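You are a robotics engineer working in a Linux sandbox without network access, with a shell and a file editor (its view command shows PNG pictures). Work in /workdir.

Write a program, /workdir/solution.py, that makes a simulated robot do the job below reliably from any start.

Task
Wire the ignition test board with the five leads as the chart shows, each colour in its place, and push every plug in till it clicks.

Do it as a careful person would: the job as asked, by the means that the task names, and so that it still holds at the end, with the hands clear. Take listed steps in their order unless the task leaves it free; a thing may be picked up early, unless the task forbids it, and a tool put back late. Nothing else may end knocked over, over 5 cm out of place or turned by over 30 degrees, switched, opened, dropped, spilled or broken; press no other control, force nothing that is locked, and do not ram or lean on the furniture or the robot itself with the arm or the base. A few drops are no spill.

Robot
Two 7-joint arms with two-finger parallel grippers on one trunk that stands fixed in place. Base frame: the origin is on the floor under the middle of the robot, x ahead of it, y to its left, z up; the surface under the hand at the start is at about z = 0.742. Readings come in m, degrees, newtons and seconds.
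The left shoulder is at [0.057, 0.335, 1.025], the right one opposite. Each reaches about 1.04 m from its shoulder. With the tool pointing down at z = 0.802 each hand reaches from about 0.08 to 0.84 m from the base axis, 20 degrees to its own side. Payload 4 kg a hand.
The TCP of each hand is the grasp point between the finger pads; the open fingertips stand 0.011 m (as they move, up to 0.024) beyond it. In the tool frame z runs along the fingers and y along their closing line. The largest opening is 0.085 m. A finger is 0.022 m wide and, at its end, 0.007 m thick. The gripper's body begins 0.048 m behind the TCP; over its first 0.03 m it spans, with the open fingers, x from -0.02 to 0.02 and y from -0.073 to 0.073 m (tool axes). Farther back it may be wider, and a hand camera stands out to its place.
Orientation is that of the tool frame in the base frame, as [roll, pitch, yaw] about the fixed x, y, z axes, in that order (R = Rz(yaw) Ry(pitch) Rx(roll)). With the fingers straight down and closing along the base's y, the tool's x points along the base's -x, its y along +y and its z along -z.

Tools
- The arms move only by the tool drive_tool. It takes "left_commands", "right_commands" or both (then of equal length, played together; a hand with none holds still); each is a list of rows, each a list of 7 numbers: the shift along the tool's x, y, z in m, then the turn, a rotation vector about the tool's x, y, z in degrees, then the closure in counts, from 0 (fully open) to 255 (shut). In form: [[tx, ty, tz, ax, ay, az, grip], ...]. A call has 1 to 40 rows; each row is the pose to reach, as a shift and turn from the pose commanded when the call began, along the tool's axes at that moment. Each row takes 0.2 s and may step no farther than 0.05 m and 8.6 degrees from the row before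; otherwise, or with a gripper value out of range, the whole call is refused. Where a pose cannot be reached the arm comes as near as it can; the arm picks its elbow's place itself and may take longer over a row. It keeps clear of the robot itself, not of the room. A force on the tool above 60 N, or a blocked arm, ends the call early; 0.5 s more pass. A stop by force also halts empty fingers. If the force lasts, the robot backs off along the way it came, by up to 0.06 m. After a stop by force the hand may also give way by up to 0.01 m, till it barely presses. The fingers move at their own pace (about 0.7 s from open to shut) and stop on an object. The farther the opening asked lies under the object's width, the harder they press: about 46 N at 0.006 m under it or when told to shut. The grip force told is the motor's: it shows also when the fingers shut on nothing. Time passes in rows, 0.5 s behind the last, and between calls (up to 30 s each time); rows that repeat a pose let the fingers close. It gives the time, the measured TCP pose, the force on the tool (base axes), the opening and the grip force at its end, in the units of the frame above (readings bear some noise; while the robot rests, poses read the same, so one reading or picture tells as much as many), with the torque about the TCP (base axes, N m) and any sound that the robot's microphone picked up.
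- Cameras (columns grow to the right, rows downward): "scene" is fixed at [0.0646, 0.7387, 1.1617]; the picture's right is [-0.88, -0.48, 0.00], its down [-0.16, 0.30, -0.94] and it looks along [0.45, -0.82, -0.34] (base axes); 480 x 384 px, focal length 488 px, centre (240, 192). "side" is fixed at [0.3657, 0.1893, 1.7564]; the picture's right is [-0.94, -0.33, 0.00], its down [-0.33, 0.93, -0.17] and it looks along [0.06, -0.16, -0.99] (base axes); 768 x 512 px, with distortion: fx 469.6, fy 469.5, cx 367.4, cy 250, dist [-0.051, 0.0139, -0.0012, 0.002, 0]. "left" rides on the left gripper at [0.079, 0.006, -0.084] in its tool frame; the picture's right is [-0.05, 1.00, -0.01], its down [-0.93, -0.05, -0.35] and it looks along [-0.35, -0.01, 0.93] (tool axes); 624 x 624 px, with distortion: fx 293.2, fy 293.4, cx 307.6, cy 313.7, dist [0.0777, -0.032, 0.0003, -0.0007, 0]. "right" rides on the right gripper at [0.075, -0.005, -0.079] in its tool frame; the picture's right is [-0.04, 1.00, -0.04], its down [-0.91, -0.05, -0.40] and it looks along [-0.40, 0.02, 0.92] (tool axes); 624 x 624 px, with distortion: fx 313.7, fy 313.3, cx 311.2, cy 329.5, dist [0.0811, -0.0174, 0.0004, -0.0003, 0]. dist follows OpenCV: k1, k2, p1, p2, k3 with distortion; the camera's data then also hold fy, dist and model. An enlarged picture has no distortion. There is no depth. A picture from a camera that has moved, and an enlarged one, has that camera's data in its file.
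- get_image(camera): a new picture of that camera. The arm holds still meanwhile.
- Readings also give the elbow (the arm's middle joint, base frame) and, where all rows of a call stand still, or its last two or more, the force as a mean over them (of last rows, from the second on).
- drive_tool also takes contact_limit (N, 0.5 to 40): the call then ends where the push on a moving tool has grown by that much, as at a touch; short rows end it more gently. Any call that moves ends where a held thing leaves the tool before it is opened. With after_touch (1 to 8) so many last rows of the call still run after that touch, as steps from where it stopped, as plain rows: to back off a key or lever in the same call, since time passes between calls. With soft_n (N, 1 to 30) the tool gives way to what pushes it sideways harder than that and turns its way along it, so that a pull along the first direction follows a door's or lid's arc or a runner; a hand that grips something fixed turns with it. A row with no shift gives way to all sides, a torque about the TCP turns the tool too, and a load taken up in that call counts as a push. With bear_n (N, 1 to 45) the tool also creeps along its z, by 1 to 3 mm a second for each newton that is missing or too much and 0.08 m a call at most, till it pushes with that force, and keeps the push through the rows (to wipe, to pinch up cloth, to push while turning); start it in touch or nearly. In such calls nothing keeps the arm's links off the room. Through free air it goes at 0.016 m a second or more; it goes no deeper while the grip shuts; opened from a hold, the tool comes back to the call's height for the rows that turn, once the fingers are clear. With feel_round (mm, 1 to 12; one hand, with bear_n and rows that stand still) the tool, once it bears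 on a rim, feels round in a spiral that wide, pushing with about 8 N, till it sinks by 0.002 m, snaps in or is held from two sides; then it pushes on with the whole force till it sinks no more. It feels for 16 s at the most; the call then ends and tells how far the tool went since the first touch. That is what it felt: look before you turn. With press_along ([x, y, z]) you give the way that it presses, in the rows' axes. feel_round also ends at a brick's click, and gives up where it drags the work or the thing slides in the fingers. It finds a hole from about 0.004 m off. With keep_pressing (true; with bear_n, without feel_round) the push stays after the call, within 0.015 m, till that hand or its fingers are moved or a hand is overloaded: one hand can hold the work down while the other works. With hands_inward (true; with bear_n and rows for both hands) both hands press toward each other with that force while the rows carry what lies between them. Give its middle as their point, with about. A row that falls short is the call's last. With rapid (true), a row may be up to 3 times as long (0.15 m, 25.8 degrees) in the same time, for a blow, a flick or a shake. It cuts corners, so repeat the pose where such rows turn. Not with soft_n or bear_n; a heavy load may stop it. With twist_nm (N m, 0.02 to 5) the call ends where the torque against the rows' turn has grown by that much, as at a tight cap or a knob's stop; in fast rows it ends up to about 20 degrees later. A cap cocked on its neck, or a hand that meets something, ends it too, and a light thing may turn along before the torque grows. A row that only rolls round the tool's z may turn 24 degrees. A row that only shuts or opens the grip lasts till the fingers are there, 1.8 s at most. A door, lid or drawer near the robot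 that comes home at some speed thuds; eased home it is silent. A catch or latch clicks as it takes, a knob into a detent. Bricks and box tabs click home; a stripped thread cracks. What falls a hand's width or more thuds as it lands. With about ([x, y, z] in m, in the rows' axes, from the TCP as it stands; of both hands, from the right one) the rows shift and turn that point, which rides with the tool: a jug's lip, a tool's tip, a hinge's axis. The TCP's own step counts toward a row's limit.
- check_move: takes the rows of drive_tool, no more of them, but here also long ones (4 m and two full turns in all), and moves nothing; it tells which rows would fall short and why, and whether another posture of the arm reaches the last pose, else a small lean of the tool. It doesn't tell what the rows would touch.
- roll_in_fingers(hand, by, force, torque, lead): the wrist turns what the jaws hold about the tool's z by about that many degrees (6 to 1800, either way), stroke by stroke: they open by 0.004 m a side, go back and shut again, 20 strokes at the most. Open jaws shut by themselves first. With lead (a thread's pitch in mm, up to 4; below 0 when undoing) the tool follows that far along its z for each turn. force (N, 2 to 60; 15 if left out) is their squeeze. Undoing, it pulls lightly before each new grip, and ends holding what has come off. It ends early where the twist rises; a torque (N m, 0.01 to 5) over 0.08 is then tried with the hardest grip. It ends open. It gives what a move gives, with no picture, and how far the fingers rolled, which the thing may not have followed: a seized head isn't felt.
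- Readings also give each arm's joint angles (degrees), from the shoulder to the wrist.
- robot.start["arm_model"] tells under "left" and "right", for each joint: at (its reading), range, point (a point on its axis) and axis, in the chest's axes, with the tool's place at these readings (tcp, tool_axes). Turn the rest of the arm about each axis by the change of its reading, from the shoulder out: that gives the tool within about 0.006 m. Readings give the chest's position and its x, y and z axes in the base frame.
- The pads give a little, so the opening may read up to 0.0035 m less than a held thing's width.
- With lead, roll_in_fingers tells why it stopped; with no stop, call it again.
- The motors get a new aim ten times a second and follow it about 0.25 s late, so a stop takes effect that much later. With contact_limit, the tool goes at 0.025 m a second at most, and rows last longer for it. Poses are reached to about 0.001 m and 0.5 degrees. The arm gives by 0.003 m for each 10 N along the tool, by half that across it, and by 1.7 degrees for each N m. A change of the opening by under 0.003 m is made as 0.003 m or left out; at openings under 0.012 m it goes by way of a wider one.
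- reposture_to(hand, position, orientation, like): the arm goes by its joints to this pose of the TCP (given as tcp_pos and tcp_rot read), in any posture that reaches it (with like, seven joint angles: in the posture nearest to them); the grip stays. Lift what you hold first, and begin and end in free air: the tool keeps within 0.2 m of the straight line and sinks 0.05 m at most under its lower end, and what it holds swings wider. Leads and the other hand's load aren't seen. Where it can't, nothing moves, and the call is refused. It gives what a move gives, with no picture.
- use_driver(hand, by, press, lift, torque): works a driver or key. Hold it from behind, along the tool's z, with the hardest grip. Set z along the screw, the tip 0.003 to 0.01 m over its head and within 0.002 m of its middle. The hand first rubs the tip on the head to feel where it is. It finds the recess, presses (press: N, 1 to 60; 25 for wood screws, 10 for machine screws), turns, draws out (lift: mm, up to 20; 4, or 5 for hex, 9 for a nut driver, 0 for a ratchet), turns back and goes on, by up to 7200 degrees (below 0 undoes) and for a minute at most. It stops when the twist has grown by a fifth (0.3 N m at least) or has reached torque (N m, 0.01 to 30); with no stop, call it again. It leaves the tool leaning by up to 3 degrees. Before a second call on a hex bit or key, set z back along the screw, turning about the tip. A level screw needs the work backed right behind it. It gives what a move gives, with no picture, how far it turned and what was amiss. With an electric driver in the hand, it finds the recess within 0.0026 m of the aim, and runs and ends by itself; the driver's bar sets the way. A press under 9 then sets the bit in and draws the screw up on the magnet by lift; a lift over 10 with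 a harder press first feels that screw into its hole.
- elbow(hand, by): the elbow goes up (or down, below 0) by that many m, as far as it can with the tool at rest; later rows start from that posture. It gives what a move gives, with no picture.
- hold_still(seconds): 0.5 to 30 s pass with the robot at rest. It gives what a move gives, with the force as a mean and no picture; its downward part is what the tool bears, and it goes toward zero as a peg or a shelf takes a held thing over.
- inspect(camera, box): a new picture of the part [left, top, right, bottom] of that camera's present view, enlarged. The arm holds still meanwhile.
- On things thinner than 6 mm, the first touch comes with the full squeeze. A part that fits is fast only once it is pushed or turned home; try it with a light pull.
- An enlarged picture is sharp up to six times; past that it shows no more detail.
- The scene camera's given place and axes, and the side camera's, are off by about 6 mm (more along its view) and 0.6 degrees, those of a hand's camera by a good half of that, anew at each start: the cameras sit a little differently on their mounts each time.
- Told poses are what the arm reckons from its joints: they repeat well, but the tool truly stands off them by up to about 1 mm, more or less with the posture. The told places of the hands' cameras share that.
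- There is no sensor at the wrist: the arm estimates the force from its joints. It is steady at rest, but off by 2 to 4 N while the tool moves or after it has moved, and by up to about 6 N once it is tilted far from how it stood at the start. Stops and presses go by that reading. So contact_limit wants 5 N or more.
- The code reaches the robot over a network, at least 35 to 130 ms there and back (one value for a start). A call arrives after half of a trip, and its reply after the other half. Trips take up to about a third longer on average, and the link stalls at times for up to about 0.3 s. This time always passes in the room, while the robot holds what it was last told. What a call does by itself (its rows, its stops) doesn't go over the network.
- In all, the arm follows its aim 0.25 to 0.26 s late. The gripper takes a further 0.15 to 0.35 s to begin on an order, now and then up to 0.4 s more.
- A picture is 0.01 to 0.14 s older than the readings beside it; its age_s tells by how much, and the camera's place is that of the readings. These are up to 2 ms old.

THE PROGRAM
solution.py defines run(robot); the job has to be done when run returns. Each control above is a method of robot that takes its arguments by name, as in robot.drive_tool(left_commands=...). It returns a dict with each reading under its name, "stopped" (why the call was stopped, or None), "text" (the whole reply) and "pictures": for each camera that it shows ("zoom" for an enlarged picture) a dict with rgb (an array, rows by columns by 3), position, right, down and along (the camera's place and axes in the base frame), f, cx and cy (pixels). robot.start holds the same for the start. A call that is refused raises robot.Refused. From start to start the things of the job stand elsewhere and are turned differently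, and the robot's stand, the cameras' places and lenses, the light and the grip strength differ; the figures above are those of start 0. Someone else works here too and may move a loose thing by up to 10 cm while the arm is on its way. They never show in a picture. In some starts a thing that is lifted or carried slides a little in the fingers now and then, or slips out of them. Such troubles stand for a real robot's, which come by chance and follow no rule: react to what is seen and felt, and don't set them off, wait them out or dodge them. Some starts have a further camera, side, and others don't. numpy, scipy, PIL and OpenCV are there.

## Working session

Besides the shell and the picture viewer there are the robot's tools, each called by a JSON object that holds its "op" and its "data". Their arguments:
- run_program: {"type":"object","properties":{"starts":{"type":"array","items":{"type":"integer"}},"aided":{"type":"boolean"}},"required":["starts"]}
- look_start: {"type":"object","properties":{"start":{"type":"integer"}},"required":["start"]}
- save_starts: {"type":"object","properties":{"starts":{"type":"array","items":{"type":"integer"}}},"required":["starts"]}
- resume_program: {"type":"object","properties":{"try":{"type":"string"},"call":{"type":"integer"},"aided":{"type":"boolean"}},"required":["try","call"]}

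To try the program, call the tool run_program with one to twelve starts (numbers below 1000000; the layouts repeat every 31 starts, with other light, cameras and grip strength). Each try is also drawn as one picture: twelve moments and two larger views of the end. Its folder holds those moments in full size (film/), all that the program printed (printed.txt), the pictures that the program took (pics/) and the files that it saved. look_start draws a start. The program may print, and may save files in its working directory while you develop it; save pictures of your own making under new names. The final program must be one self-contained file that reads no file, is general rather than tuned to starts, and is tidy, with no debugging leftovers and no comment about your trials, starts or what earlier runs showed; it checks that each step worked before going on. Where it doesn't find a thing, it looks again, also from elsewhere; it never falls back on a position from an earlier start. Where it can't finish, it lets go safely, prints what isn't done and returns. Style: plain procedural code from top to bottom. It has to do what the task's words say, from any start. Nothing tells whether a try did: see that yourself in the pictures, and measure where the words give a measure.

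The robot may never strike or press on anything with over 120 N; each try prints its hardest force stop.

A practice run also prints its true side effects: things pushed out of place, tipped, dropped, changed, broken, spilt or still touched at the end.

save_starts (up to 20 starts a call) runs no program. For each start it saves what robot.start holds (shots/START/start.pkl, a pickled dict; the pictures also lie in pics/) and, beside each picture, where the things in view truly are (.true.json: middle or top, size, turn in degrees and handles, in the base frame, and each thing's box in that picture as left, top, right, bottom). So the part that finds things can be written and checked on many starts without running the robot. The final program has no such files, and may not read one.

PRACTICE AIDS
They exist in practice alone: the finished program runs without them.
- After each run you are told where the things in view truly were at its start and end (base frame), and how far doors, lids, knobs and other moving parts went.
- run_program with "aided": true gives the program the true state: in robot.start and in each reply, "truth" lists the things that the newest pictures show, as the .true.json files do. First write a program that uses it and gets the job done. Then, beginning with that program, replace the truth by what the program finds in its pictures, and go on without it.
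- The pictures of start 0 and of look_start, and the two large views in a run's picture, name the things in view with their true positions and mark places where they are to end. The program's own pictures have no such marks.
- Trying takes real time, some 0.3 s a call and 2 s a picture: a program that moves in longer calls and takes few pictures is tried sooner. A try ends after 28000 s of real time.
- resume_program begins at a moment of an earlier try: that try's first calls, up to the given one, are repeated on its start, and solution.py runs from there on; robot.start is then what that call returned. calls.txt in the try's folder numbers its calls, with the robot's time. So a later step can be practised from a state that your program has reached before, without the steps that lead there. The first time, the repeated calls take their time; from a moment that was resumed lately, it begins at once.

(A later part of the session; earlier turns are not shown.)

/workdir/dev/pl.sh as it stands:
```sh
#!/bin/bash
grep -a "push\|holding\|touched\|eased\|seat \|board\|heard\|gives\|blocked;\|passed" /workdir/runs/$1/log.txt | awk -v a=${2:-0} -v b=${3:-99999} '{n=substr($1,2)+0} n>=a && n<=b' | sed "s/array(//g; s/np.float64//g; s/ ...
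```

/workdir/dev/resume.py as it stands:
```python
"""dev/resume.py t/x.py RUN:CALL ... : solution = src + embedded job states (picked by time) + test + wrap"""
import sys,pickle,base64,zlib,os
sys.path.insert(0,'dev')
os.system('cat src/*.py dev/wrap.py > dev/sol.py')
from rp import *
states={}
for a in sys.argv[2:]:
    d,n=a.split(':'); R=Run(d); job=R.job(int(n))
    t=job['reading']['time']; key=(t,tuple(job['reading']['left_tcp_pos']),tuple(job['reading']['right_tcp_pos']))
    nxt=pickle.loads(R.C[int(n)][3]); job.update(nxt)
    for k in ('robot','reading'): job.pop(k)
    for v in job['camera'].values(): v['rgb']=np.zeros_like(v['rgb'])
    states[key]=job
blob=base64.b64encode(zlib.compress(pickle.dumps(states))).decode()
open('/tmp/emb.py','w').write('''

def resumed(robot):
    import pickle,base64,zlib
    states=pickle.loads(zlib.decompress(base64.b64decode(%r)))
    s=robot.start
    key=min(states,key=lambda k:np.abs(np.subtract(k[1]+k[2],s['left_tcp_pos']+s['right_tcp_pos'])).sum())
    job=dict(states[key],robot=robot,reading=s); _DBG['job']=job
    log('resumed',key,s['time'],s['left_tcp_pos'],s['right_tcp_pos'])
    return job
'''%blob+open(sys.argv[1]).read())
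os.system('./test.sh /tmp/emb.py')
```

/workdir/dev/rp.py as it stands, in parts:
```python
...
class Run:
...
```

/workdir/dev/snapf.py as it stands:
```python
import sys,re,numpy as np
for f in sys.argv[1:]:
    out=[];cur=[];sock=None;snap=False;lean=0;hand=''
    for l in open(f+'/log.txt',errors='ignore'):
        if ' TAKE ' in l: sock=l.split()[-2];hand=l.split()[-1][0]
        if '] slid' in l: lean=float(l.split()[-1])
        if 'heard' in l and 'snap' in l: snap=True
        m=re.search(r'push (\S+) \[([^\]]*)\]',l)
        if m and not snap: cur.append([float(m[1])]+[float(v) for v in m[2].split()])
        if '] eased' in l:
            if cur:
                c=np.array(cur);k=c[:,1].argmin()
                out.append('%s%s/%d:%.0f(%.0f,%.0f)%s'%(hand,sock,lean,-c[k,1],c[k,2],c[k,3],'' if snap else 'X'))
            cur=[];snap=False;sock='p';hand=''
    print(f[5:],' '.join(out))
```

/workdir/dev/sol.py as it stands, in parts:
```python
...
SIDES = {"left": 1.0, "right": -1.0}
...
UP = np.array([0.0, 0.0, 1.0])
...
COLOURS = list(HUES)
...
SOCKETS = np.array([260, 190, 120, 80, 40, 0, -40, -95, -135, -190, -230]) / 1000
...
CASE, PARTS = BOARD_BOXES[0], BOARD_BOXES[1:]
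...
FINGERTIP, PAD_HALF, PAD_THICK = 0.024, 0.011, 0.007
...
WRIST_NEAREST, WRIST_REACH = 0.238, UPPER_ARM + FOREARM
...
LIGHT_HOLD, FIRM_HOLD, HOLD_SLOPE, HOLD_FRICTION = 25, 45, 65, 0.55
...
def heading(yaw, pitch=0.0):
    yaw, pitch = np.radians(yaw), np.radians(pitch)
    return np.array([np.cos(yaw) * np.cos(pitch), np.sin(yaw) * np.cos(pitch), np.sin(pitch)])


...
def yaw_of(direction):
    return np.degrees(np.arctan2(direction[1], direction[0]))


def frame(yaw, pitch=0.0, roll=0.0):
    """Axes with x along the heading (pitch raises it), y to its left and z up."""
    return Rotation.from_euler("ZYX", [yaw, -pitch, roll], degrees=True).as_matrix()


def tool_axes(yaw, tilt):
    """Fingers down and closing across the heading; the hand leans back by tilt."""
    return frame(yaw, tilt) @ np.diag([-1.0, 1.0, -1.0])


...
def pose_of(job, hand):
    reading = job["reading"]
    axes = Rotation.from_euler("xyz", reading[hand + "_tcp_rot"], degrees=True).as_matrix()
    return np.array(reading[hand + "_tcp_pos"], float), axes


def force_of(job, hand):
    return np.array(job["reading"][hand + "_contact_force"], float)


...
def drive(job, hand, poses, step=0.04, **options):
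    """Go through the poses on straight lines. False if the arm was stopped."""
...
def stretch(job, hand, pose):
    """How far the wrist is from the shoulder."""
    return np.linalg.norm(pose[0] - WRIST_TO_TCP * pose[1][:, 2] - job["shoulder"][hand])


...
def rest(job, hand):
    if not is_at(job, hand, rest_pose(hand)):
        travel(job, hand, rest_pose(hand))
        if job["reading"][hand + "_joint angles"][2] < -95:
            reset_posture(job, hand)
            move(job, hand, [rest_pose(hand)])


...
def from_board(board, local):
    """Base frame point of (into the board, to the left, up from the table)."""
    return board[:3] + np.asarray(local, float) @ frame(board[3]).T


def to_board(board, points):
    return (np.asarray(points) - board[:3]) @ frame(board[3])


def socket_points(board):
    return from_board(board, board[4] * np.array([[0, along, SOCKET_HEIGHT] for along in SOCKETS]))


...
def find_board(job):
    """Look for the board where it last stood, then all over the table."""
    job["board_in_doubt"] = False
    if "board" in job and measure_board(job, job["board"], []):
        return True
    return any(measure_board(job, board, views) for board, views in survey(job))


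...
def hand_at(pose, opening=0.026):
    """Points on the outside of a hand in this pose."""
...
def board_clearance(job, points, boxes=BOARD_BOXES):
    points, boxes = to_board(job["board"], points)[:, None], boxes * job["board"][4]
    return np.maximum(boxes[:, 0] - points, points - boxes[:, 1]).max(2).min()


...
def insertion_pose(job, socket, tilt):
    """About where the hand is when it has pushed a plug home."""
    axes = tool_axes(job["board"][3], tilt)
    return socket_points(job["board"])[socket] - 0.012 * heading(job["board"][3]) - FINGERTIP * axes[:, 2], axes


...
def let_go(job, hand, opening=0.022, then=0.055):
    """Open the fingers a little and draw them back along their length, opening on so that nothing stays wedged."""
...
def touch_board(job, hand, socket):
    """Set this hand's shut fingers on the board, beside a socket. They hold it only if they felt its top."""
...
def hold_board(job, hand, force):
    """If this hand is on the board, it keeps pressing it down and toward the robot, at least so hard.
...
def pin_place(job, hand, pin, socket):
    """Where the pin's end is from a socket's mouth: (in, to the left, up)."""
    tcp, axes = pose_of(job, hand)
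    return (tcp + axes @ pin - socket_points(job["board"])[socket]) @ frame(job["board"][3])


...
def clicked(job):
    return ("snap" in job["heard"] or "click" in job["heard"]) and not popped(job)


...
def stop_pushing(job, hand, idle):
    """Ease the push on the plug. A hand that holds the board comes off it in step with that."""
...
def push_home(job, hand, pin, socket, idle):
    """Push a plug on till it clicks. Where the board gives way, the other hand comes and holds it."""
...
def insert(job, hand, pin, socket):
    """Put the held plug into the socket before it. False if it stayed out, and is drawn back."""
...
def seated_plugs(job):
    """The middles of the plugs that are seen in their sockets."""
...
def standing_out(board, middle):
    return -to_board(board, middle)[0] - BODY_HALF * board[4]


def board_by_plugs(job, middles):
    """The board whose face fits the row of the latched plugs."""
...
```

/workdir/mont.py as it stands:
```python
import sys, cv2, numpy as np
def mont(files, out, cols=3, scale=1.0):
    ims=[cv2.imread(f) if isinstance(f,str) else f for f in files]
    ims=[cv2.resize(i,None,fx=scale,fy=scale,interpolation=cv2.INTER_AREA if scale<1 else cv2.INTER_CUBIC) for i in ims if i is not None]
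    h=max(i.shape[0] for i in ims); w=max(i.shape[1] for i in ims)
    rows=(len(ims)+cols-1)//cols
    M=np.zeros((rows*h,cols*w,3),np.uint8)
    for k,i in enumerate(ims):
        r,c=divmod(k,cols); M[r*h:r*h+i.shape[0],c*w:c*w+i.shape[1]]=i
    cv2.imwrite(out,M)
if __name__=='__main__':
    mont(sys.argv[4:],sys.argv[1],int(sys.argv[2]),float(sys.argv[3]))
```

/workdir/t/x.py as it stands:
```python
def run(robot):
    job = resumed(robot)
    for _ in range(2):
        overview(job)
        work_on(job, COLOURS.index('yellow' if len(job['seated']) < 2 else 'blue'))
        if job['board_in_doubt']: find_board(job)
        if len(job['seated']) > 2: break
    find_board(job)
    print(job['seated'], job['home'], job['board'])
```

```bash
cd /workdir && cat dev/rp.py | head -60; grep -n "def hand_at" -B2 -A24 src/50_grip.py; cat > /tmp/a.py <<'E'
import sys; sys.path.insert(0,'dev')
from rp import *
import sol as S, numpy as np
np.set_printoptions(precision=3,suppress=True,linewidth=150)
R=Run('060_start21')
for n,s in ((162,0),(226,2),(668,3),(727,1),(791,1),(853,1),(913,1)):
    job=R.job(n)
    b=job['board']
    out=[]
    for h in ('left','right'):
        p,a=S.pose_of(job,h)
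        out.append((h,S.to_board(b,p+S.FINGERTIP*a[:,2]),round(S.yaw_of(-a[:,0])-b[3]),round(np.degrees(np.arcsin(-a[2,0])))))
    print(n,s,S.SOCKETS[s]*b[4],out)
E
python3 /tmp/a.py
```

```text
import pickle,glob,os,sys,types,cv2,numpy as np
sys.path.insert(0,'/workdir'); sys.path.insert(0,'/workdir/dev')
import sol as S
from mont import mont
np.set_printoptions(precision=4,suppress=True,linewidth=200)
class Refused(Exception): pass
class Run:
    def __init__(s,d):
        s.d=d if d.startswith('runs') else 'runs/'+d
        s.start,s.C=pickle.load(open(s.d+'/calls.pkl','rb'))
        f=[x for x in sorted(glob.glob(s.d+'/pics/*.png'),key=lambda x:int(os.path.basename(x).split('_')[0])) if not os.path.basename(x).startswith('000')]
        pc=[i+1 for i,c in enumerate(s.C) if isinstance(c[2],dict) and c[2].get('pictures')]
        s.files=dict(zip(pc,f[len(f)-len(pc):])); s.i=0; s.Refused=Refused
    def reply(s,n):
        r=s.C[n-1][2]
        if isinstance(r,str): raise Refused(r)
        r=dict(r)
        if n in s.files: r['pictures']={k:dict(p,rgb=cv2.imread(s.files[n])[:,:,::-1].copy()) for k,p in r['pictures'].items()}
        return r
    def __getattr__(s,name):
        def call(**kw):
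            s.i+=1; assert s.C[s.i-1][0]==name,(s.i,name,s.C[s.i-1][0]); return s.reply(s.i)
        return call
    def reading(s,n):
        for k in range(n,0,-1):
            r=s.C[k-1][2]
            if isinstance(r,dict) and 'left_tcp_pos' in r: return r
        return s.start
    def job(s,n):
        """job state as recorded at call n"""
        s.i=0; job=S.begin(s)
        for k in range(n,0,-1):
            if len(s.C[k-1])>3: job.update(pickle.loads(s.C[k-1][3])); break
        job['reading']=s.reading(n); s.i=n
        return job
    def view(s,job,n):
        job['reading']=s.reading(n)
        return S.as_view(job,s.C[n-1][1]['camera'],list(s.reply(n)['pictures'].values())[0])
    def truth(s,n): return s.C[n-1][2].get('truth',[])
def show(view,gamma=0.7,k=1):
    im=(255*(view['rgb'][:,:,::-1]/255.)**gamma).astype(np.uint8).copy()
    return im if k==1 else cv2.resize(im,None,fx=k,fy=k,interpolation=cv2.INTER_CUBIC)
def dots(im,px,col=(255,0,255),r=1,k=1):
    for p in np.reshape(px,(-1,2)):
        if abs(p).max()<5000: cv2.circle(im,(int(round((p[0]+.5)*k-.5)),int(round((p[1]+.5)*k-.5))),r,col,-1 if r<3 else 1)
    return im
def text(im,t):
    cv2.putText(im,str(t),(5,28),0,0.9,(0,0,0),4); cv2.putText(im,str(t),(5,28),0,0.9,(255,255,255),2); return im
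def plug_over(im,job,view,pose,col=(255,0,255)):
    pts,_,_=S.outline(view,pose,S.plug_parts(job['board'][4])); return dots(im,S.project(view,S.from_plug(pose,pts)),col)
def plane(view,o,a,b,ra,rb,res,grid=0.005):
    A,B=np.meshgrid(np.arange(ra[0],ra[1],res),np.arange(rb[0],rb[1],res))
    uv=S.project(view,np.array(o)+A[...,None]*np.array(a)+B[...,None]*np.array(b)).astype(np.float32)
    im=cv2.remap(show(view),uv[...,0],uv[...,1],cv2.INTER_CUBIC)
    if grid:
        ov=im.copy()
        for k in range(int(np.ceil(ra[0]/grid)),int(ra[1]/grid)+1):
            x=int(round((k*grid-ra[0])/res)); cv2.line(ov,(x,0),(x,im.shape[0]),(0,0,255) if k==0 else (0,255,255),1); cv2.putText(im,str(round(k*grid*1000)),(x-8,12),0,.4,(255,0,0),1)
        for k in range(int(np.ceil(rb[0]/grid)),int(rb[1]/grid)+1):
            y=int(round((k*grid-rb[0])/res)); cv2.line(ov,(0,y),(im.shape[1],y),(0,0,255) if k==0 else (0,255,255),1); cv2.putText(im,str(round(k*grid*1000)),(0,y+4),0,.4,(255,0,0),1)
3-# ---------------------------------------------------------------- gripping
4-
5:def hand_at(pose, opening=0.026):
6-    """Points on the outside of a hand in this pose."""
7-    boxes = [((-0.011, 0.011), opening / 2 + 0.015, (-0.02, 0.024)),
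8-             ((-0.018, 0.018), opening / 2 + 0.035, (-0.04, -0.02)), ((-0.020, 0.020), 0.068, (-0.09, -0.05)),
9-             ((-0.039, 0.039), 0.04, (-0.25, -0.10)), ((-0.056, -0.03), 0.018, (-0.125, -0.083)),
10-             ((0.06, 0.105), 0.028, (-0.12, -0.075)), ((0.04, 0.088), 0.048, (-0.17, -0.143))]
11-    grid = np.mgrid[0:1:3j, -1:1:5j, 0:1:4j].reshape(3, -1).T
12-    points = [grid * [xs[1] - xs[0], half, zs[1] - zs[0]] + [xs[0], 0, zs[0]] for xs, half, zs in boxes]
13-    return pose[0] + np.vstack(points) @ pose[1].T
14-
15-
16-def board_clearance(job, points, boxes=BOARD_BOXES):
17-    points, boxes = to_board(job["board"], points)[:, None], boxes * job["board"][4]
18-    return np.maximum(boxes[:, 0] - points, points - boxes[:, 1]).max(2).min()
19-
20-
21-def can_turn_to(job, hand, point, yaw):
22-    inward = -SIDES[hand] * yaw_of(point - job["shoulder"][hand])
23-    return -172 < SIDES[hand] * yaw < 140 - 0.7 * inward
24-
25-
26-def clash(beads, tip, axes, opening, margin):
27-    """How much lead lies in the way of fingers that come down to tip and close."""
28-    x, y, z = ((beads[:, :3] - tip) @ axes).T
29-    radius = beads[:, 3]
162 0 0.24418381971583575 [('left', array([-0.022,  0.244,  0.02 ]), 0, 24), ('right', array([0.018, 0.167, 0.068]), 85, 39)]
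226 2 0.11270022448423186 [('left', array([-0.02 ,  0.114,  0.025]), 0, 10), ('right', array([0.019, 0.009, 0.07 ]), 30, 48)]
668 3 0.07513348298948792 [('left', array([0.032, 0.159, 0.067]), -86, 31), ('right', array([-0.024,  0.075,  0.025]), 0, 8)]
727 1 0.1784420221000338 [('left', array([-0.023,  0.178,  0.023]), 0, 9), ('right', array([0.02 , 0.099, 0.069]), 85, 38)]
791 1 0.1784420221000338 [('left', array([-0.021,  0.178,  0.022]), 0, 24), ('right', array([0.019, 0.1  , 0.068]), 85, 39)]
853 1 0.1784420221000338 [('left', array([-0.041,  0.178,  0.021]), 0, 24), ('right', array([0.019, 0.1  , 0.068]), 85, 39)]
913 1 0.1784420221000338 [('left', array([-0.019,  0.178,  0.021]), 0, 24), ('right', array([0.02 , 0.1  , 0.068]), 85, 39)]
```

View /workdir/runs/060_start21/film.png

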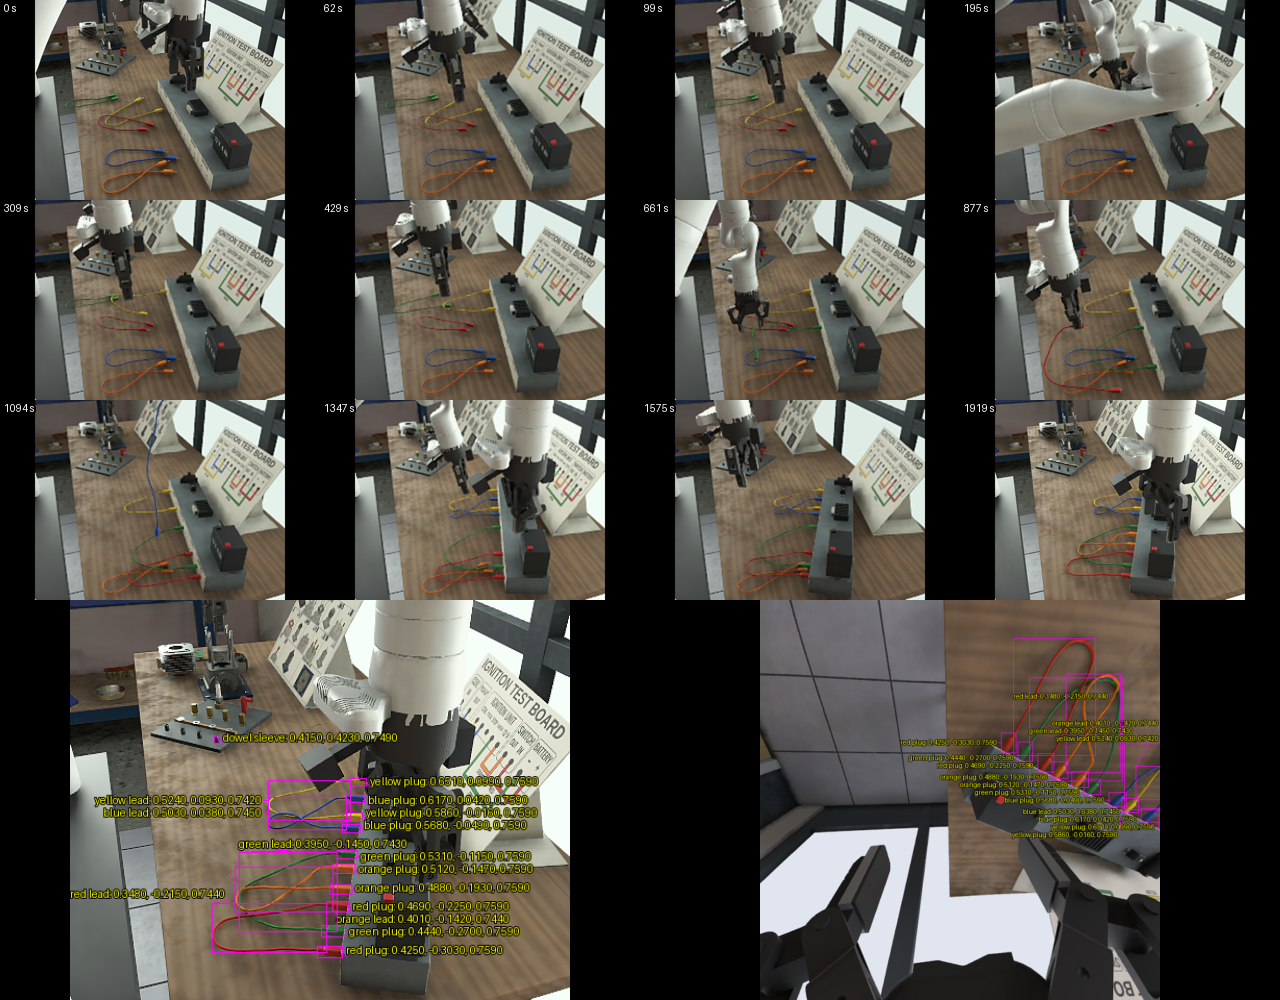

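```bash
cd /workdir && sed -n 712,734p runs/060_start21/calls.txt | cut -c1-150; echo; sed -n 778,796p runs/060_start21/calls.txt | cut -c1-150; cat t/res2.py; cat test.sh; ls runs | grep "05[5-8]"; grep -n "resumed" runs/05[5-8]*/log.txt | cut -c1-100
```

```text
712 1214.2 s drive_tool
713 1214.2 s inspect
714 1216.4 s drive_tool
715 1216.4 s inspect
716 1218.6 s drive_tool
717 1218.6 s inspect
718 1219.6 s drive_tool
719 1219.7 s inspect
720 1220.8 s drive_tool
721 1221.5 s drive_tool
722 1222.3 s drive_tool
723 1224.8 s drive_tool
724 1225.2 s check_move
725 1229.7 s drive_tool
726 1232.8 s drive_tool
727 1234.0 s drive_tool
728 1234.9 s drive_tool
729 1235.9 s drive_tool
730 1236.8 s drive_tool
731 1237.8 s drive_tool
732 1238.5 s drive_tool
733 1239.5 s drive_tool
734 1241.6 s drive_tool

778 1295.6 s inspect
779 1296.4 s check_move
780 1298.9 s drive_tool
781 1298.9 s check_move
782 1304.0 s drive_tool
783 1306.9 s drive_tool
784 1307.6 s drive_tool
785 1309.6 s drive_tool
786 1310.3 s drive_tool
787 1311.7 s drive_tool
788 1312.1 s check_move
789 1316.6 s drive_tool
790 1319.7 s drive_tool
791 1320.8 s drive_tool
792 1321.8 s drive_tool
793 1322.7 s drive_tool
794 1323.7 s drive_tool
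795 1324.4 s drive_tool
796 1325.3 s drive_tool
import sys; sys.path.insert(0,'dev'); sys.path.insert(0,'t')
from rp import *
from scipy.optimize import least_squares
from scipy.spatial.transform import Rotation
def load(s):
    R=Run('008_start%d'%s); job=R.job(55)
    ns=[n for n in R.files if R.C[n-1][0]=='inspect']
    views=[R.view(job,n) for n in ns]
    for v,n in zip(views,ns): v['n']=n; v['q']=R.reading(n)[v['hand']+'_joint angles']; v['f0']=v['focal'].copy(); v['age']=R.C[n-1][2]['pictures']['zoom'].get('age_s')
    return R,job,views[:4],views[4:-2],views[-2:]
if __name__=='__main__':
  for s in (7,6,3,0):
    R,job,pads,views,_=load(s)
    sg=sum([S.match_holes(v,job['board'],0.006) for v in views],[])
    for mode in ('base','f','trans','rot','both'):
        def err(x):
            b=x[:5]; sp=np.array([0.004]*3+[0.007]*3+[0.0006]*3); c={'left':x[5:14]*sp,'right':x[14:23]*sp}
            for i,v in enumerate(views):
                cc=c[v['hand']].copy(); d=x[25+6*i:31+6*i]
                if mode in('trans','both'): cc[6:]+=d[:3]*0.0006
                if mode in('rot','both'): cc[3:6]+=d[3:]*0.002
                S.place_camera(v,cc)
                v['focal']=v['f0']*(1+(0.01*x[23+(v['hand']=='right')] if mode=='f' else 0))
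            return np.r_[S.hole_errors(b,sg)/0.05,x[5:]]
        f=least_squares(err,np.r_[job['board'],np.zeros(20+6*len(views))],x_scale='jac',max_nfev=12)
        print(s,mode,'rms %.3f'%(f.fun[:2*len(sg)].std()*0.05),f.x[:5],f.x[5:8]*4,f.x[14:17]*4,f.x[23:25], 'chi %.0f'%(f.x[25:]**2).sum())
#!/bin/bash
# ./test.sh t/x.py : solution = src + test main + wrap
cd /workdir; cat src/*.py $1 dev/wrap.py > solution.py; cat src/*.py dev/wrap.py > dev/sol.py; python3 -m py_compile solution.py
python3 dev/names.py solution.py
055_start18
055_start21
056_start21
057_start21
058_start21
runs/056_start21/log.txt:1:[0] resumed (85.9, (0.4408, 0.42, 1.0217), (0.3905, -0.2988, 0.8054)) 85.
runs/057_start21/log.txt:1:[0] resumed (85.9, (0.4408, 0.42, 1.0217), (0.3905, -0.2988, 0.8054)) 85.
runs/058_start21/log.txt:1:[0] resumed (85.9, (0.4408, 0.42, 1.0217), (0.3905, -0.2988, 0.8054)) 85.
```

```bash
cd /workdir && cat t/x.py | head -30; cat > /tmp/a.py <<'E'
import sys; sys.path.insert(0,'dev')
from rp import *
R=Run('060_start21')
for n in range(719,742):
    c=R.C[n-1]
    r=c[2]
    if c[0]=='drive_tool':
        job=R.job(n); b=job['board']; F=S.frame(b[3])
        pl,al=S.pose_of(job,'left'); pr,ar=S.pose_of(job,'right')
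        print(n,[k for k in c[1]][:2],len(list(c[1].values())[0]),r['time'],np.round(1000*S.to_board(b,pl+0.024*al[:,2]),1),np.round(np.array(r['left_contact_force'])@F,1),np.round(np.array(r['left_torque'])@F,2),np.round(1000*S.to_board(b,pr+0.024*ar[:,2]),1),np.round(np.array(r['right_contact_force'])@F,1))
print(R.C[721][2]['left_contact_force'])
E
python3 /tmp/a.py | sed 's/  */ /g'; grep -a "^\[7[012][0-9]\]" runs/060_start21/log.txt | cut -c1-220
```

```text
def run(robot):
    job = resumed(robot)
    for _ in range(2):
        overview(job)
        work_on(job, COLOURS.index('yellow' if len(job['seated']) < 2 else 'blue'))
        if job['board_in_doubt']: find_board(job)
        if len(job['seated']) > 2: break
    find_board(job)
    print(job['seated'], job['home'], job['board'])
720 ['left_commands'] 1 1220.8 [-31.5 178.7 23.1] [ 0.4 -1.3 -0.4] [0.03 0.22 0.03] [ -49.7 -312.4 267.2] [-0.3 0.5 0.4]
721 ['left_commands'] 1 1221.5 [-30.8 178.3 22.7] [-0. -0.3 -0.4] [-0.07 0.09 -0.07] [ -49.6 -312.3 267.2] [-0.4 0.5 0.4]
722 ['left_commands'] 1 1222.3 [-30.8 178.4 22.9] [-0.1 -0.4 -0.3] [-0.06 0.09 -0.06] [ -49.7 -312.4 267.2] [-0.3 0.4 0.4]
723 ['left_commands', 'contact_limit'] 8 1224.8 [-23.3 178.5 23.1] [-1.1 -0.4 0.1] [-0.05 -0.09 -0.14] [ -49.6 -312.3 267.2] [-0.3 0.5 0.3]
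725 ['right_commands'] 15 1229.7 [-23.3 178.5 23.1] [-0.8 -0.1 0.3] [-0.05 -0.12 -0.13] [20.4 99.4 97.7] [-1.5 -2.4 0.3]
726 ['right_commands', 'contact_limit'] 13 1232.8 [-23.3 178.5 23.1] [-0.7 -0.3 0.2] [-0.03 -0.12 -0.12] [20.2 98.7 68.4] [-2. -1.5 1.3]
727 ['right_commands', 'bear_n'] 3 1234.0 [-23.3 178.5 23.1] [ 0.2 -0.1 -0.2] [-0.04 -0.1 -0.12] [20.2 98.7 68.6] [ 0.9 -5.1 21.9]
728 ['left_commands'] 2 1234.9 [-23.4 178.4 23.1] [-6. 1.3 1.8] [-0.03 -0.05 -0.08] [20.2 98.6 68.7] [ 1.4 -6.2 26.3]
729 ['left_commands'] 2 1235.9 [-23.3 178.5 23.2] [-10.5 1.3 3.4] [-0.01 -0. -0.08] [20.3 98.6 68.7] [ 1.6 -6.1 25.9]
730 ['left_commands'] 2 1236.8 [-21.1 178.4 22.9] [-11.2 1.7 2.4] [ 0.05 -0.15 -0.14] [20.3 98.6 68.7] [ 1.6 -6.1 25.9]
731 ['left_commands'] 2 1237.8 [-19.9 178.8 23.2] [-15.7 2.9 3.5] [ 0.05 -0.05 -0.09] [20.3 98.6 68.7] [ 1.9 -5.9 25.4]
732 ['right_commands', 'bear_n'] 1 1238.5 [-19.9 178.8 23.2] [-16.2 3. 4. ] [ 0.04 -0.04 -0.1 ] [20.2 98.7 69.1] [17.4 -3.9 28.2]
733 ['left_commands'] 2 1239.5 [-19.7 178.7 23. ] [-20.4 4. 4.7] [ 0.04 -0.08 -0.06] [20.1 98.6 69.1] [19. -5.3 38. ]
734 ['left_commands'] 8 1241.6 [-18.3 178.7 22.9] [-19.5 3.5 5.6] [0.05 0.18 0.06] [20.2 98.6 69.1] [18.2 -7.1 40. ]
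735 ['left_commands'] 8 1243.7 [-16.7 178.5 23.2] [-21.7 5. 4.9] [0.02 0.3 0.12] [20.5 98.4 69. ] [18. -7.1 40.3]
736 ['left_commands'] 8 1245.9 [-14.6 178.6 22.9] [-21.5 4.2 4.4] [ 0.12 0.32 -0.02] [20.7 98.3 69.2] [18.3 -7.2 40.1]
737 ['left_commands'] 8 1248.0 [-12.5 178.5 22.7] [-22.8 3.8 6.4] [ 0.11 0.31 -0.13] [20.9 98.2 69.1] [19. -7.2 40. ]
738 ['left_commands'] 8 1250.2 [-10.2 178.6 22.9] [-24.4 4.5 6.3] [ 0.11 0.47 -0.21] [21.2 97.9 69.1] [19.5 -6.8 39.5]
739 ['left_commands'] 8 1252.3 [ -8.2 178.7 23.3] [-24.8 5. 6.2] [-0.03 0.59 -0.57] [21.5 97.8 69.1] [19.8 -7.1 39.7]
740 ['left_commands', 'right_commands'] 3 1253.6 [ -8. 178.6 22.8] [-4.3 1.1 0.1] [ 0.07 0.41 -0.59] [ 26. 98.7 120.1] [-1.8 -1.2 -0.1]
741 ['left_commands', 'contact_limit'] 9 1254.8 [ -8.6 178.5 22.7] [ 0.9 -0.8 -2.6] [ 0.07 0.12 -0.18] [ 25.9 98.8 119.7] [-1.6 -1.2 0. ]
[-0.2, -0.4, -0.3]
[703] close [(array([ 0.4987,  0.0647,  0.7383, 51.2594, -5.3723, -1.5236]), 1.35, 0.96)]
[703] truth [([0.563, -0.051, 0.759], -13.0, 91), ([0.5, 0.067, 0.738], 51.0, 84)]
[703] grip 1 {'cost': -0.1056, 'blocked': 0.0, 'shift': 0.0, 'opening': 0.0235, 'depth': 0.0053, 'tilt': 3.6277, 'yaw': 51.2594}
[706] again [-0.161   0.2584  0.0535] 0.1480 0.8738
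[708] down [-0.1841  0.2899 -0.5415] [0.3 0.  2.2]
[709] width 0.0112
[713] held [-2.063  -0.1287 19.2532] lean 9.2547 was [-1.9263 -0.     19.4393] 8.7723 support 0.8974
[719] socket [1, 1, 1] [ 0.5544 -0.4538 -0.3488 -0.0199  0.    ] 0.1881
[719] slid 0.0002 0.8333 8.6179
[723] stop stopped in row 8 (left hand): the force on the tool changed by as much as was asked; the commanded pose now li
[723] entered 0.0043 [-0.0001 -0.0002] [-1.   0.3  0.4]
[726] stop stopped in row 13 (right hand): the force on the tool changed by as much as was asked; the commanded pose now 
[726] touched True [ 0.9801 -1.9583 -0.2502]
[727] holding 25 0.0000 [ 2.8786 -3.6543 20.6   ]
[727] push 4.3 [0.3 0.4 0.1] [ 3. -4. 21.]
[728] push 4.2 [-5.9  1.7  2.1] [ 3. -5. 25.]
[729] push 4.4 [-10.3   1.8   3.7] [ 4. -5. 25.]
```

```bash
cd /workdir && cat > t/x.py <<'E'
def run(robot):
    job = resumed(robot)
    hand, helper, socket = 'left', 'right', 1
    F = frame(job['board'][3]); inward = F[:, 0]
    tcp, axes = pose_of(job, hand)
    pin = (socket_points(job['board'])[socket] + 0.0043 * inward - tcp) @ axes
    idle = np.array([-0.2, -0.4, -0.3])
    job['heard'] = ''
    touch_board(job, helper, socket)
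    hold_board(job, helper, LIGHT_HOLD)
    for _ in range(14):
        f = (force_of(job, hand) - idle) @ F; d = pin_place(job, hand, pin, socket)[0]
        print('%.1f' % (d * 1000), np.round(f, 1), np.round(np.array(job['reading']['left_torque']) @ F, 2), np.round((force_of(job, helper) - job['hold_idle']) @ F), job['heard'])
        if d > 0.018 or clicked(job) or f[0] < -46: break
        if f[0] < -12: hold_board(job, helper, FIRM_HOLD)
        point, axes = job['aim'][hand]
        drive(job, hand, [(point + 0.0035 * inward + 0.0003 * UP, axes)], 0.002)
    stop_pushing(job, hand, idle)
    job['seated'][socket] = COLOURS.index('blue')
    let_go(job, hand, then=0); rest(job, helper)
    b = job['board'].copy(); find_board(job); print(job['board'] - b)
    m = seated_plugs(job); row = board_by_plugs(job, m)
    print({s: round(1000 * standing_out(row, p), 1) for s, p in m.items()})
E
python3 dev/resume.py t/x.py 060_start21:723
```

```text
(no output)
```

{"op": "resume_program", "data": {"try": "060_start21", "call": 723, "aided": true}}

```text
start 21: the program ran to its end; ended at 1288 s after 52 calls; force stops 0; side effects: none; picture: runs/061_start21/film.png
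truly, at the start (base frame, m): red lead middle [0.362, 0.011, 0.735]; red plug middle [0.469, -0.046, 0.737], turned -137.0 degrees; red plug middle [0.435, -0.062, 0.737], turned -110.0 degrees; orange lead middle [0.334, -0.254, 0.734]; orange plug middle [0.443, -0.273, 0.737], turned -114.0 degrees; orange plug middle [0.439, -0.234, 0.737], turned -83.0 degrees; green lead middle [0.276, 0.192, 0.733]; green plug middle [0.384, 0.198, 0.737], turned -85.0 degrees; green plug middle [0.392, 0.17, 0.737], turned -87.0 degrees; blue lead middle [0.358, -0.17, 0.733]; blue plug middle [0.45, -0.185, 0.737], turned -121.0 degrees; blue plug middle [0.474, -0.226, 0.737], turned -117.0 degrees; yellow lead middle [0.397, 0.05, 0.733]; yellow plug middle [0.478, 0.13, 0.737], turned -69.0 degrees; yellow plug middle [0.529, 0.028, 0.737], turned -91.0 degrees; ignition test board middle [0.605, -0.108, 0.806], turned -95.0 degrees
truly, at the end (base frame, m): red lead middle [0.383, -0.259, 0.744]; red plug middle [0.504, -0.243, 0.759], turned -108.0 degrees; red plug middle [0.477, -0.329, 0.759], turned -108.0 degrees; orange lead middle [0.334, -0.254, 0.734]; orange plug middle [0.443, -0.272, 0.737], turned -114.0 degrees; orange plug middle [0.441, -0.242, 0.737], turned -87.0 degrees; green lead middle [0.415, -0.181, 0.743]; green plug middle [0.543, -0.122, 0.759], turned -107.0 degrees; green plug middle [0.488, -0.293, 0.759], turned -108.0 degrees; blue lead middle [0.482, 0.02, 0.745]; blue plug middle [0.565, -0.05, 0.759], turned -108.0 degrees; blue plug middle [0.593, 0.049, 0.76], turned -106.0 degrees; yellow lead middle [0.493, 0.079, 0.742]; yellow plug middle [0.617, 0.111, 0.759], turned -108.0 degrees; yellow plug middle [0.576, -0.015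, 0.759], turned -108.0 degrees; ignition test board middle [0.614, -0.12, 0.806], turned -108.0 degrees
4.3 [0.3 0.4 0. ] [-0.04 -0.12 -0.12] [ 3. -4. 22.] 
4.3 [-6.6  2.2  2.2] [-0.01 -0.04 -0.07] [ 4. -5. 24.] 
5.8 [-11.4   3.3   3.7] [-0.07 -0.12 -0.11] [ 3. -5. 26.] 
7.2 [-13.5   2.8   2.6] [-0.08 -0.13 -0.12] [ 3. -6. 26.] 
8.2 [-18.9   5.    4.8] [-0.08  0.06 -0.05] [22. -5. 39.] 
8.7 [-23.8   5.5   6. ] [-0.05 -0.   -0.04] [23. -4. 38.] 
11.4 [-25.6   5.1   7. ] [-0.07  0.1   0.  ] [23. -4. 38.] 
12.9 [-29.4   6.1   7.9] [-0.01  0.03 -0.15] [22. -4. 39.] 
14.9 [-32.3   5.8   7.8] [-0.06  0.1  -0.26] [22. -5. 39.] 
17.0 [-34.9   6.6   9.7] [-0.01  0.1  -0.37] [23. -5. 40.] 
19.3 [-36.8   7.2   6.6] [-0.03  0.03 -0.62] [23. -5. 38.] 
[-4.48904130e-03  2.01150758e-03  3.48773842e-04 -5.11744067e+00
  0.00000000e+00]
{0: np.float64(-0.0), 2: np.float64(0.5), 3: np.float64(-0.3), 1: np.float64(3.2), 5: np.float64(-0.2), 9: np.float64(0.1), 8: np.float64(-0.1), 10: np.float64(0.1)}
```

```bash
cd /workdir && for v in old v2 v4 v6 v8; do echo == $v; grep -h -A16 "def holding_pose\|def hold_board" dev/src_$v/*.py | head -24; done | cut -c1-140; ls runs/060_start21/pics | sed -n '1,40p' | tr '\n' ' '
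```

```text
== old
== v2
def hold_board(job, hand, socket):
    """Press the board down with this hand, on the bare front of its top, well beside a socket."""
    board = job["board"]
    left = SOCKETS[socket] * board[4] + 0.21 * SIDES[hand]
    if not SOCKETS[-1] - 0.01 < left / board[4] < SOCKETS[0] + 0.04:
        return False
    spot = from_board(board, [0.022, left, BOARD_BOXES[0, 1, 2] * board[4]])
    job["grip"][hand] = 255
    for tilt in (12, 22, 32, 42):
        axes = tool_axes(board[3] - 30 * SIDES[hand], tilt)
        point = spot - FINGERTIP * axes[:, 2]
        if stretch(job, hand, (point + 0.04 * UP, axes)) < WRIST_REACH - 0.01:
            if not travel(job, hand, (point + 0.03 * UP, axes)):
                return False
            drive(job, hand, [(point - 0.005 * UP, axes)], 0.002, contact_limit=6)
            bear(job, hand, bear_n=30, keep_pressing=True, press_along=(-UP @ axes).tolist())
            log('holding', force_of(job, hand), job['reading']['text'][:200])  #DEV
== v4
def holding_poses(job, hand, socket):
    """Poses in which this hand's shut fingers stand on a plain top of the board, behind a socket first."""
    board = job["board"]
    pusher = cKDTree(hand_at(insertion_pose(job, socket, 4)))
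    stances = []
    for tilt, turn in itertools.product((14, 22, 30, 38, 46), (45, 65, 85, 30)):
        axes = tool_axes(board[3] - turn * SIDES[hand], tilt)
        tcp = PAD_HALF * np.sin(np.radians(tilt)) * UP - FINGERTIP * axes[:, 2]
        stances.append((tcp, axes, hand_at((tcp, axes), 0)))
    lefts = np.arange(*BOARD_BOXES[CASE, :, 1] + [0.015, -0.015], 0.007)
    offered = []
    for left in sorted(lefts, key=lambda left: abs(left - SOCKETS[socket] - 0.045 * SIDES[hand])):
        if any(abs(left - other) < 0.03 for other in offered) or len(offered) > 5:
            continue
        for into, (tcp, axes, outside) in itertools.product((0.097, 0.108, 0.07, 0.04, 0.033, 0.027), stances):
            low, high = BOARD_BOXES[UNIT, :, :2] + [[0.045, 0.012], [-0.008, -0.012]]
            floor = UNIT if np.minimum([into, left] - low, high - [into, left]).min() > 0 else CASE
--
def hold_board(job, hand):
    """The hand that touches the board keeps pressing it down and toward the robot."""
    for rows in (6, 4, 2):
        way = -heading(job["board"][3], HOLD_SLOPE) @ job["aim"][hand][1]
        if drive(job, hand, [job["aim"][hand]] * rows, bear_n=45, keep_pressing=True, press_along=way.tolist()):
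            break
== v6
def holding_poses(job, hand, socket):
    """Poses in which this hand's shut fingers stand on a plain top of the board, behind a socket first."""
    board = job["board"]
    pusher = cKDTree(hand_at(insertion_pose(job, socket, 4)))
    stances = []
    for tilt, turn in itertools.product((14, 22, 30, 38, 46), (45, 65, 85, 30)):
        axes = tool_axes(board[3] - turn * SIDES[hand], tilt)
        tcp = PAD_HALF * np.sin(np.radians(tilt)) * UP - FINGERTIP * axes[:, 2]
        stances.append((tcp, axes, hand_at((tcp, axes), 0)))
    lefts = np.arange(*BOARD_BOXES[CASE, :, 1] + [0.015, -0.015], 0.007)
    offered = []
    for left in sorted(lefts, key=lambda left: abs(left - SOCKETS[socket] - 0.045 * SIDES[hand])):
        if any(abs(left - other) < 0.03 for other in offered) or len(offered) > 5:
            continue
        for into, (tcp, axes, outside) in itertools.product((0.097, 0.108, 0.07, 0.04, 0.033, 0.027), stances):
            low, high = BOARD_BOXES[UNIT, :, :2] + [[0.045, 0.012], [-0.008, -0.012]]
            floor = UNIT if np.minimum([into, left] - low, high - [into, left]).min() > 0 else CASE
--
def hold_board(job, hand, force):
    """The hand that touches the board keeps pressing it down and toward the robot."""
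    for rows in (6, 4, 2):
        way = -heading(job["board"][3], HOLD_SLOPE) @ job["aim"][hand][1]
        if drive(job, hand, [job["aim"][hand]] * rows, bear_n=force, keep_pressing=True, press_along=way.tolist()):
            break
== v8
def holding_poses(job, hand, socket):
    """Poses in which this hand's shut fingers stand on the front of the board's top, near a socket first."""
    board = job["board"]
    pusher = cKDTree(hand_at(insertion_pose(job, socket, 4)))
    stances = []
    for tilt, turn in itertools.product((14, 22, 30, 38, 46), (45, 65, 85, 30)):
        axes = tool_axes(board[3] - turn * SIDES[hand], tilt)
        tcp = PAD_HALF * np.sin(np.radians(tilt)) * UP - FINGERTIP * axes[:, 2]
        stances.append((tcp, axes, hand_at((tcp, axes), 0)))
    lefts = np.arange(*CASE[:, 1] + [0.015, -0.015], 0.007)
    offered = []
    for left in sorted(lefts, key=lambda left: abs(left - SOCKETS[socket] - 0.045 * SIDES[hand])):
        if any(abs(left - other) < 0.03 for other in offered) or len(offered) > 5:
            continue
        for into, (tcp, axes, outside) in itertools.product((0.034, 0.027), stances):
            spot = from_board(board, board[4] * np.array([into, left, CASE[1, 2]]))
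            if (stretch(job, hand, (spot + tcp + 0.03 * UP, axes)) < WRIST_REACH - 0.025
--
def hold_board(job, hand, force):
    """If this hand is on the board, it keeps pressing it down and toward the robot, at least so hard."""
    if not 0 < job["hold"] < force:
        return
    job["hold"] = force
    for rows in (3, 3, 2):
000_left.json 000_left.png 000_right.json 000_right.png 000_scene.json 000_scene.png 000_side.json 000_side.png 001_left.json 001_left.png 002_right.json 002_right.png 007_zoom.json 007_zoom.png 008_zoom.json 008_zoom.png 009_zoom.json 009_zoom.png 010_zoom.json 010_zoom.png 016_zoom.json 016_zoom.png 017_zoom.json 017_zoom.png 018_zoom.json 018_zoom.png 022_zoom.json 022_zoom.png 024_zoom.json 024_zoom.png 026_zoom.json 026_zoom.png 032_zoom.json 032_zoom.png 034_zoom.json 034_zoom.png 037_zoom.json 037_zoom.png 040_zoom.json 040_zoom.png 
```

```bash
cd /workdir && cat > /tmp/a.py <<'E'
import sys; sys.path.insert(0,'dev')
from rp import *
from sol import *
R=Run('060_start21')
job=R.job(723)
board=job['board']
for socket,hand in ((0,'right'),(1,'right'),(2,'right'),(9,'left'),(10,'left')):
    pusher = cKDTree(hand_at(insertion_pose(job, socket, 4)))
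    out=[]
    for left in np.arange(*CASE[:, 1] + [0.015, -0.015], 0.007):
        if abs(left-SOCKETS[socket])>0.09: continue
        for into in (0.02,0.032,0.05,0.07,0.09,0.105):
            ok=[]
            for tilt, turn in itertools.product((14, 22, 30, 38, 46), (45, 65, 85, 30)):
                axes = tool_axes(board[3] - turn * SIDES[hand], tilt)
                tcp = PAD_HALF * np.sin(np.radians(tilt)) * UP - FINGERTIP * axes[:, 2]
                outside=hand_at((tcp, axes), 0)
                spot = from_board(board, board[4] * np.array([into, left, CASE[1, 2]]))
                if (stretch(job, hand, (spot + tcp + 0.03 * UP, axes)) < WRIST_REACH - 0.025 and board_clearance(job, spot + outside, PARTS) > 0.005
                    and pusher.query(spot + outside - 0.008 * heading(board[3]))[0].min() > 0.015): ok.append((tilt,turn))
            if ok: out.append((round(left*1000),into,ok[0])); break
    print(socket,out)
E
python3 /tmp/a.py | sed 's/np.float64//g'
```

```text
0 [(170, 0.02, (30, 85)), (177, 0.02, (38, 85))]
1 [(100, 0.02, (30, 85)), (107, 0.02, (38, 85)), (114, 0.105, (14, 85)), (121, 0.07, (38, 85)), (128, 0.07, (38, 85)), (135, 0.105, (22, 85)), (142, 0.105, (30, 85))]
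2 []
9 [(-110, 0.02, (38, 85)), (-103, 0.02, (30, 85))]
10 [(-145, 0.02, (30, 85))]
```

```bash
cd /workdir && python3 dev/snapf.py runs/060_start21 runs/059_start21 runs/055_start21; dev/pl.sh 060_start21 160 174; dev/pl.sh 060_start21 225 238; dev/pl.sh 060_start21 672 682; grep -n -a "TAKE blue" runs/055_start21/log.txt
```

```text
060_start21 l0/9:35(6,12)X p/9:30(3,9) l2/8:31(8,10) l5/7:19(4,6) r9/7:30(-3,8) r8/8:28(-3,6) r10/8:29(-1,6) r3/7:30(-7,8) l1/8:25(6,6)X p/8:29(3,8)X p/8:21(4,5)X p/8:26(4,6)X r7/7:26(-4,3) r6/7:29(-6,5)
059_start21 l0/9:26(1,0)X p/9:27(-0,2)X p/9:28(1,0) l2/9:29(5,4) r7/7:30(-1,1) r6/7:28(-1,1) l5/8:33(4,1) r9/8:19(1,1) r8/8:28(-1,1) r10/8:26(-0,2) l3/7:27(2,0) l1/8:22(0,0)X p/8:26(2,1)X p/8:21(1,3)X p/8:24(1,1)X
055_start21 l0/9:33(4,12)X p/9:27(3,6)X p/9:29(5,8)X p/9:27(2,6) l2/8:30(6,10) l5/8:21(5,6) r9/11:30(-2,9) r8/8:28(-1,5) r10/8:30(-2,6) r3/8:29(-8,5) l1/7:24(4,3)X p/7:30(3,7)X p/7:25(4,4)X p/7:23(1,7) r7/9:25(-4,0) r6/7:32(-4,2)
[161] touched True [-0.278 0.414 -0.499 ]
[162] holding 25 0.000 [ 4.7 -2.7 19.8 ]
[162] push 8.6 [ 0.7 -0.2 0.1] [ 5. -3. 20.]
[163] push 8.6 [-5.4 0.6 1.7] [ 6. -4. 25.]
[164] push 8.6 [-9.1 1.2 3. ] [ 6. -4. 25.]
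[165] push 8.6 [-14.8 2.3 4.9] [ 6. -4. 25.]
[166] holding 45 0.009 [20.3 -0.892 28.8 ]
[167] push 8.6 [-20.3 3. 5.7] [23. -3. 38.]
[168] push 8.9 [-23.6 2.6 6.1] [23. -3. 38.]
[169] push 9.8 [-27.7 2.7 7.5] [23. -3. 38.]
[170] push 11.6 [-29.5 2.8 8.7] [23. -2. 38.]
[171] push 14.8 [-27.8 4. 6.6] [24. -2. 37.]
[172] heard snap
[172] push 17.2 [-28.6 3.6 8.3] [25. -2. 38.]
[173] eased 0.017 [-1.3 1.3 0.2 ]
[225] touched True [-0.106 0.828 -0.542]
[226] holding 25 0.000 [ 3.1 -4.1 21. ]
[226] push 7.4 [1.4 0.3 0.2] [ 3. -4. 21.]
[227] push 7.4 [-4.1 2.1 2.3] [ 4. -5. 26.]
[228] push 7.5 [-7.7 1.9 2.7] [ 4. -5. 26.]
[229] push 7.5 [-13.1 3.4 5. ] [ 4. -5. 25.]
[230] holding 45 0.012 [21.3 -2.4 28. ]
[231] push 7.5 [-19.3 4.4 7.4] [21. -1. 35.]
[232] push 7.8 [-21.3 5.4 7. ] [18. 0. 39.]
[233] push 8.0 [-24.4 5.3 8.2] [18. 1. 39.]
[234] push 8.2 [-28.1 6.8 9.1] [18. 1. 40.]
[235] push 10.0 [-31.4 7.9 9.5] [17. 1. 40.]
[236] heard snap
[236] push 11.9 [-30.2 7.7 10.1] [18. 1. 40.]
[237] eased 0.012 [-4.8 2.0 2.4 ]
[672] push 7.8 [-10.9 -1.4 3.5] [ 8. -0. 20.]
[673] push 7.8 [-15.2 -2.1 3.2] [ 8. -0. 20.]
[674] holding 45 0.005 [18.8 -2.2 23.3 ]
[675] push 8.7 [-18.1 -3.4 4. ] [23. -2. 34.]
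[676] push 8.7 [-21. -3.8 5.2] [23. -2. 34.]
[677] push 9.6 [-24.1 -4. 4.6] [22. -2. 34.]
[678] push 10.0 [-26. -5.3 5.9] [22. -2. 34.]
[679] push 10.5 [-30.4 -7.3 8.5] [22. -2. 34.]
[680] heard snap
[680] push 14.2 [-30.3 -6.7 7.7] [22. -2. 33.]
[681] eased 0.014 [-7.2 -0.298 0.7 ]
210:[523] TAKE blue [-0.046  -0.116   0.0056] -26.0037 3 right
280:[665] TAKE blue [-0.072  -0.084   0.0056] -25.8827 3 right
312:[729] TAKE blue [-0.106   0.174   0.0103] 57.3032 1 left
```

```bash
cd /workdir && for l in 9 24 33; do echo lean $l; sed "s/insertion_pose(job, socket, 4)/insertion_pose(job, socket, $l)/" /tmp/a.py > /tmp/b.py; python3 /tmp/b.py | sed 's/np.float64//g; s/, /,/g'; done
```

```text
lean 9
0 [(170,0.02,(30,85)),(177,0.02,(38,85))]
1 [(100,0.02,(30,85)),(107,0.02,(38,85)),(114,0.09,(14,85)),(121,0.07,(38,85)),(128,0.09,(22,85)),(135,0.09,(22,85)),(142,0.09,(30,85))]
2 []
9 [(-110,0.02,(38,85)),(-103,0.02,(30,85))]
10 [(-145,0.02,(30,85))]
lean 24
0 [(170,0.02,(30,85)),(177,0.02,(38,85)),(184,0.032,(30,85))]
1 [(100,0.02,(30,85)),(107,0.02,(38,85)),(114,0.07,(14,45)),(121,0.032,(38,85)),(128,0.05,(38,85)),(135,0.07,(14,85)),(142,0.07,(14,85))]
2 [(114,0.105,(14,45)),(121,0.105,(14,45)),(128,0.105,(14,45)),(135,0.105,(14,45)),(142,0.105,(14,85))]
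9 [(-117,0.032,(30,85)),(-110,0.02,(38,85)),(-103,0.02,(30,85))]
10 [(-152,0.02,(38,85)),(-145,0.02,(30,85))]
lean 33
0 [(170,0.02,(22,85)),(177,0.02,(22,85)),(184,0.02,(30,85)),(191,0.02,(38,85))]
1 [(100,0.02,(22,85)),(107,0.02,(22,85)),(114,0.02,(30,85)),(121,0.02,(38,85)),(128,0.032,(38,85)),(135,0.05,(14,85)),(142,0.05,(14,85))]
2 [(114,0.09,(14,45)),(121,0.09,(14,45)),(128,0.09,(14,45)),(135,0.09,(14,45)),(142,0.09,(14,85))]
9 [(-124,0.02,(38,85)),(-117,0.02,(30,85)),(-110,0.02,(30,85)),(-103,0.02,(22,85))]
10 [(-173,0.02,(46,85)),(-166,0.02,(38,85)),(-159,0.02,(38,85)),(-152,0.02,(30,85)),(-145,0.02,(30,85))]
```

```bash
cd /workdir && cat > t/y_head.py <<'E'
def stance(left, into, tilt, turn):
    def poses(job, hand, socket):
        board = job['board']
        axes = tool_axes(board[3] - turn * SIDES[hand], tilt)
        tcp = PAD_HALF * np.sin(np.radians(tilt)) * UP - FINGERTIP * axes[:, 2]
        yield from_board(board, board[4] * np.array([into, left, CASE[1, 2]])) + tcp, axes
    globals()['holding_poses'] = poses
def trial(robot):
    job = resumed(robot)
    hand, helper, socket = 'left', 'right', 1
    F = frame(job['board'][3]); inward = F[:, 0]
    tcp, axes = pose_of(job, hand)
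    pin = (socket_points(job['board'])[socket] + 0.0043 * inward - tcp) @ axes
    idle = np.array([-0.2, -0.4, -0.3])
    push_home(job, hand, pin, socket, idle)
    job['seated'][socket] = COLOURS.index('blue')
    let_go(job, hand, then=0); rest(job, helper)
    b = job['board'].copy(); find_board(job); print(np.round(job['board'] - b, 3), job['home'])
    print('\n'.join(l for l in _LOG if any(k in l for k in ('push', 'hold', 'heard', 'blocked', 'touched'))))
E
cat t/y_head.py - > t/x.py <<'E'
def run(robot):
    stance(0.142, 0.09, 30, 85)
    trial(robot)
E
python3 dev/resume.py t/x.py 060_start21:723
```

```text
(no output)
```

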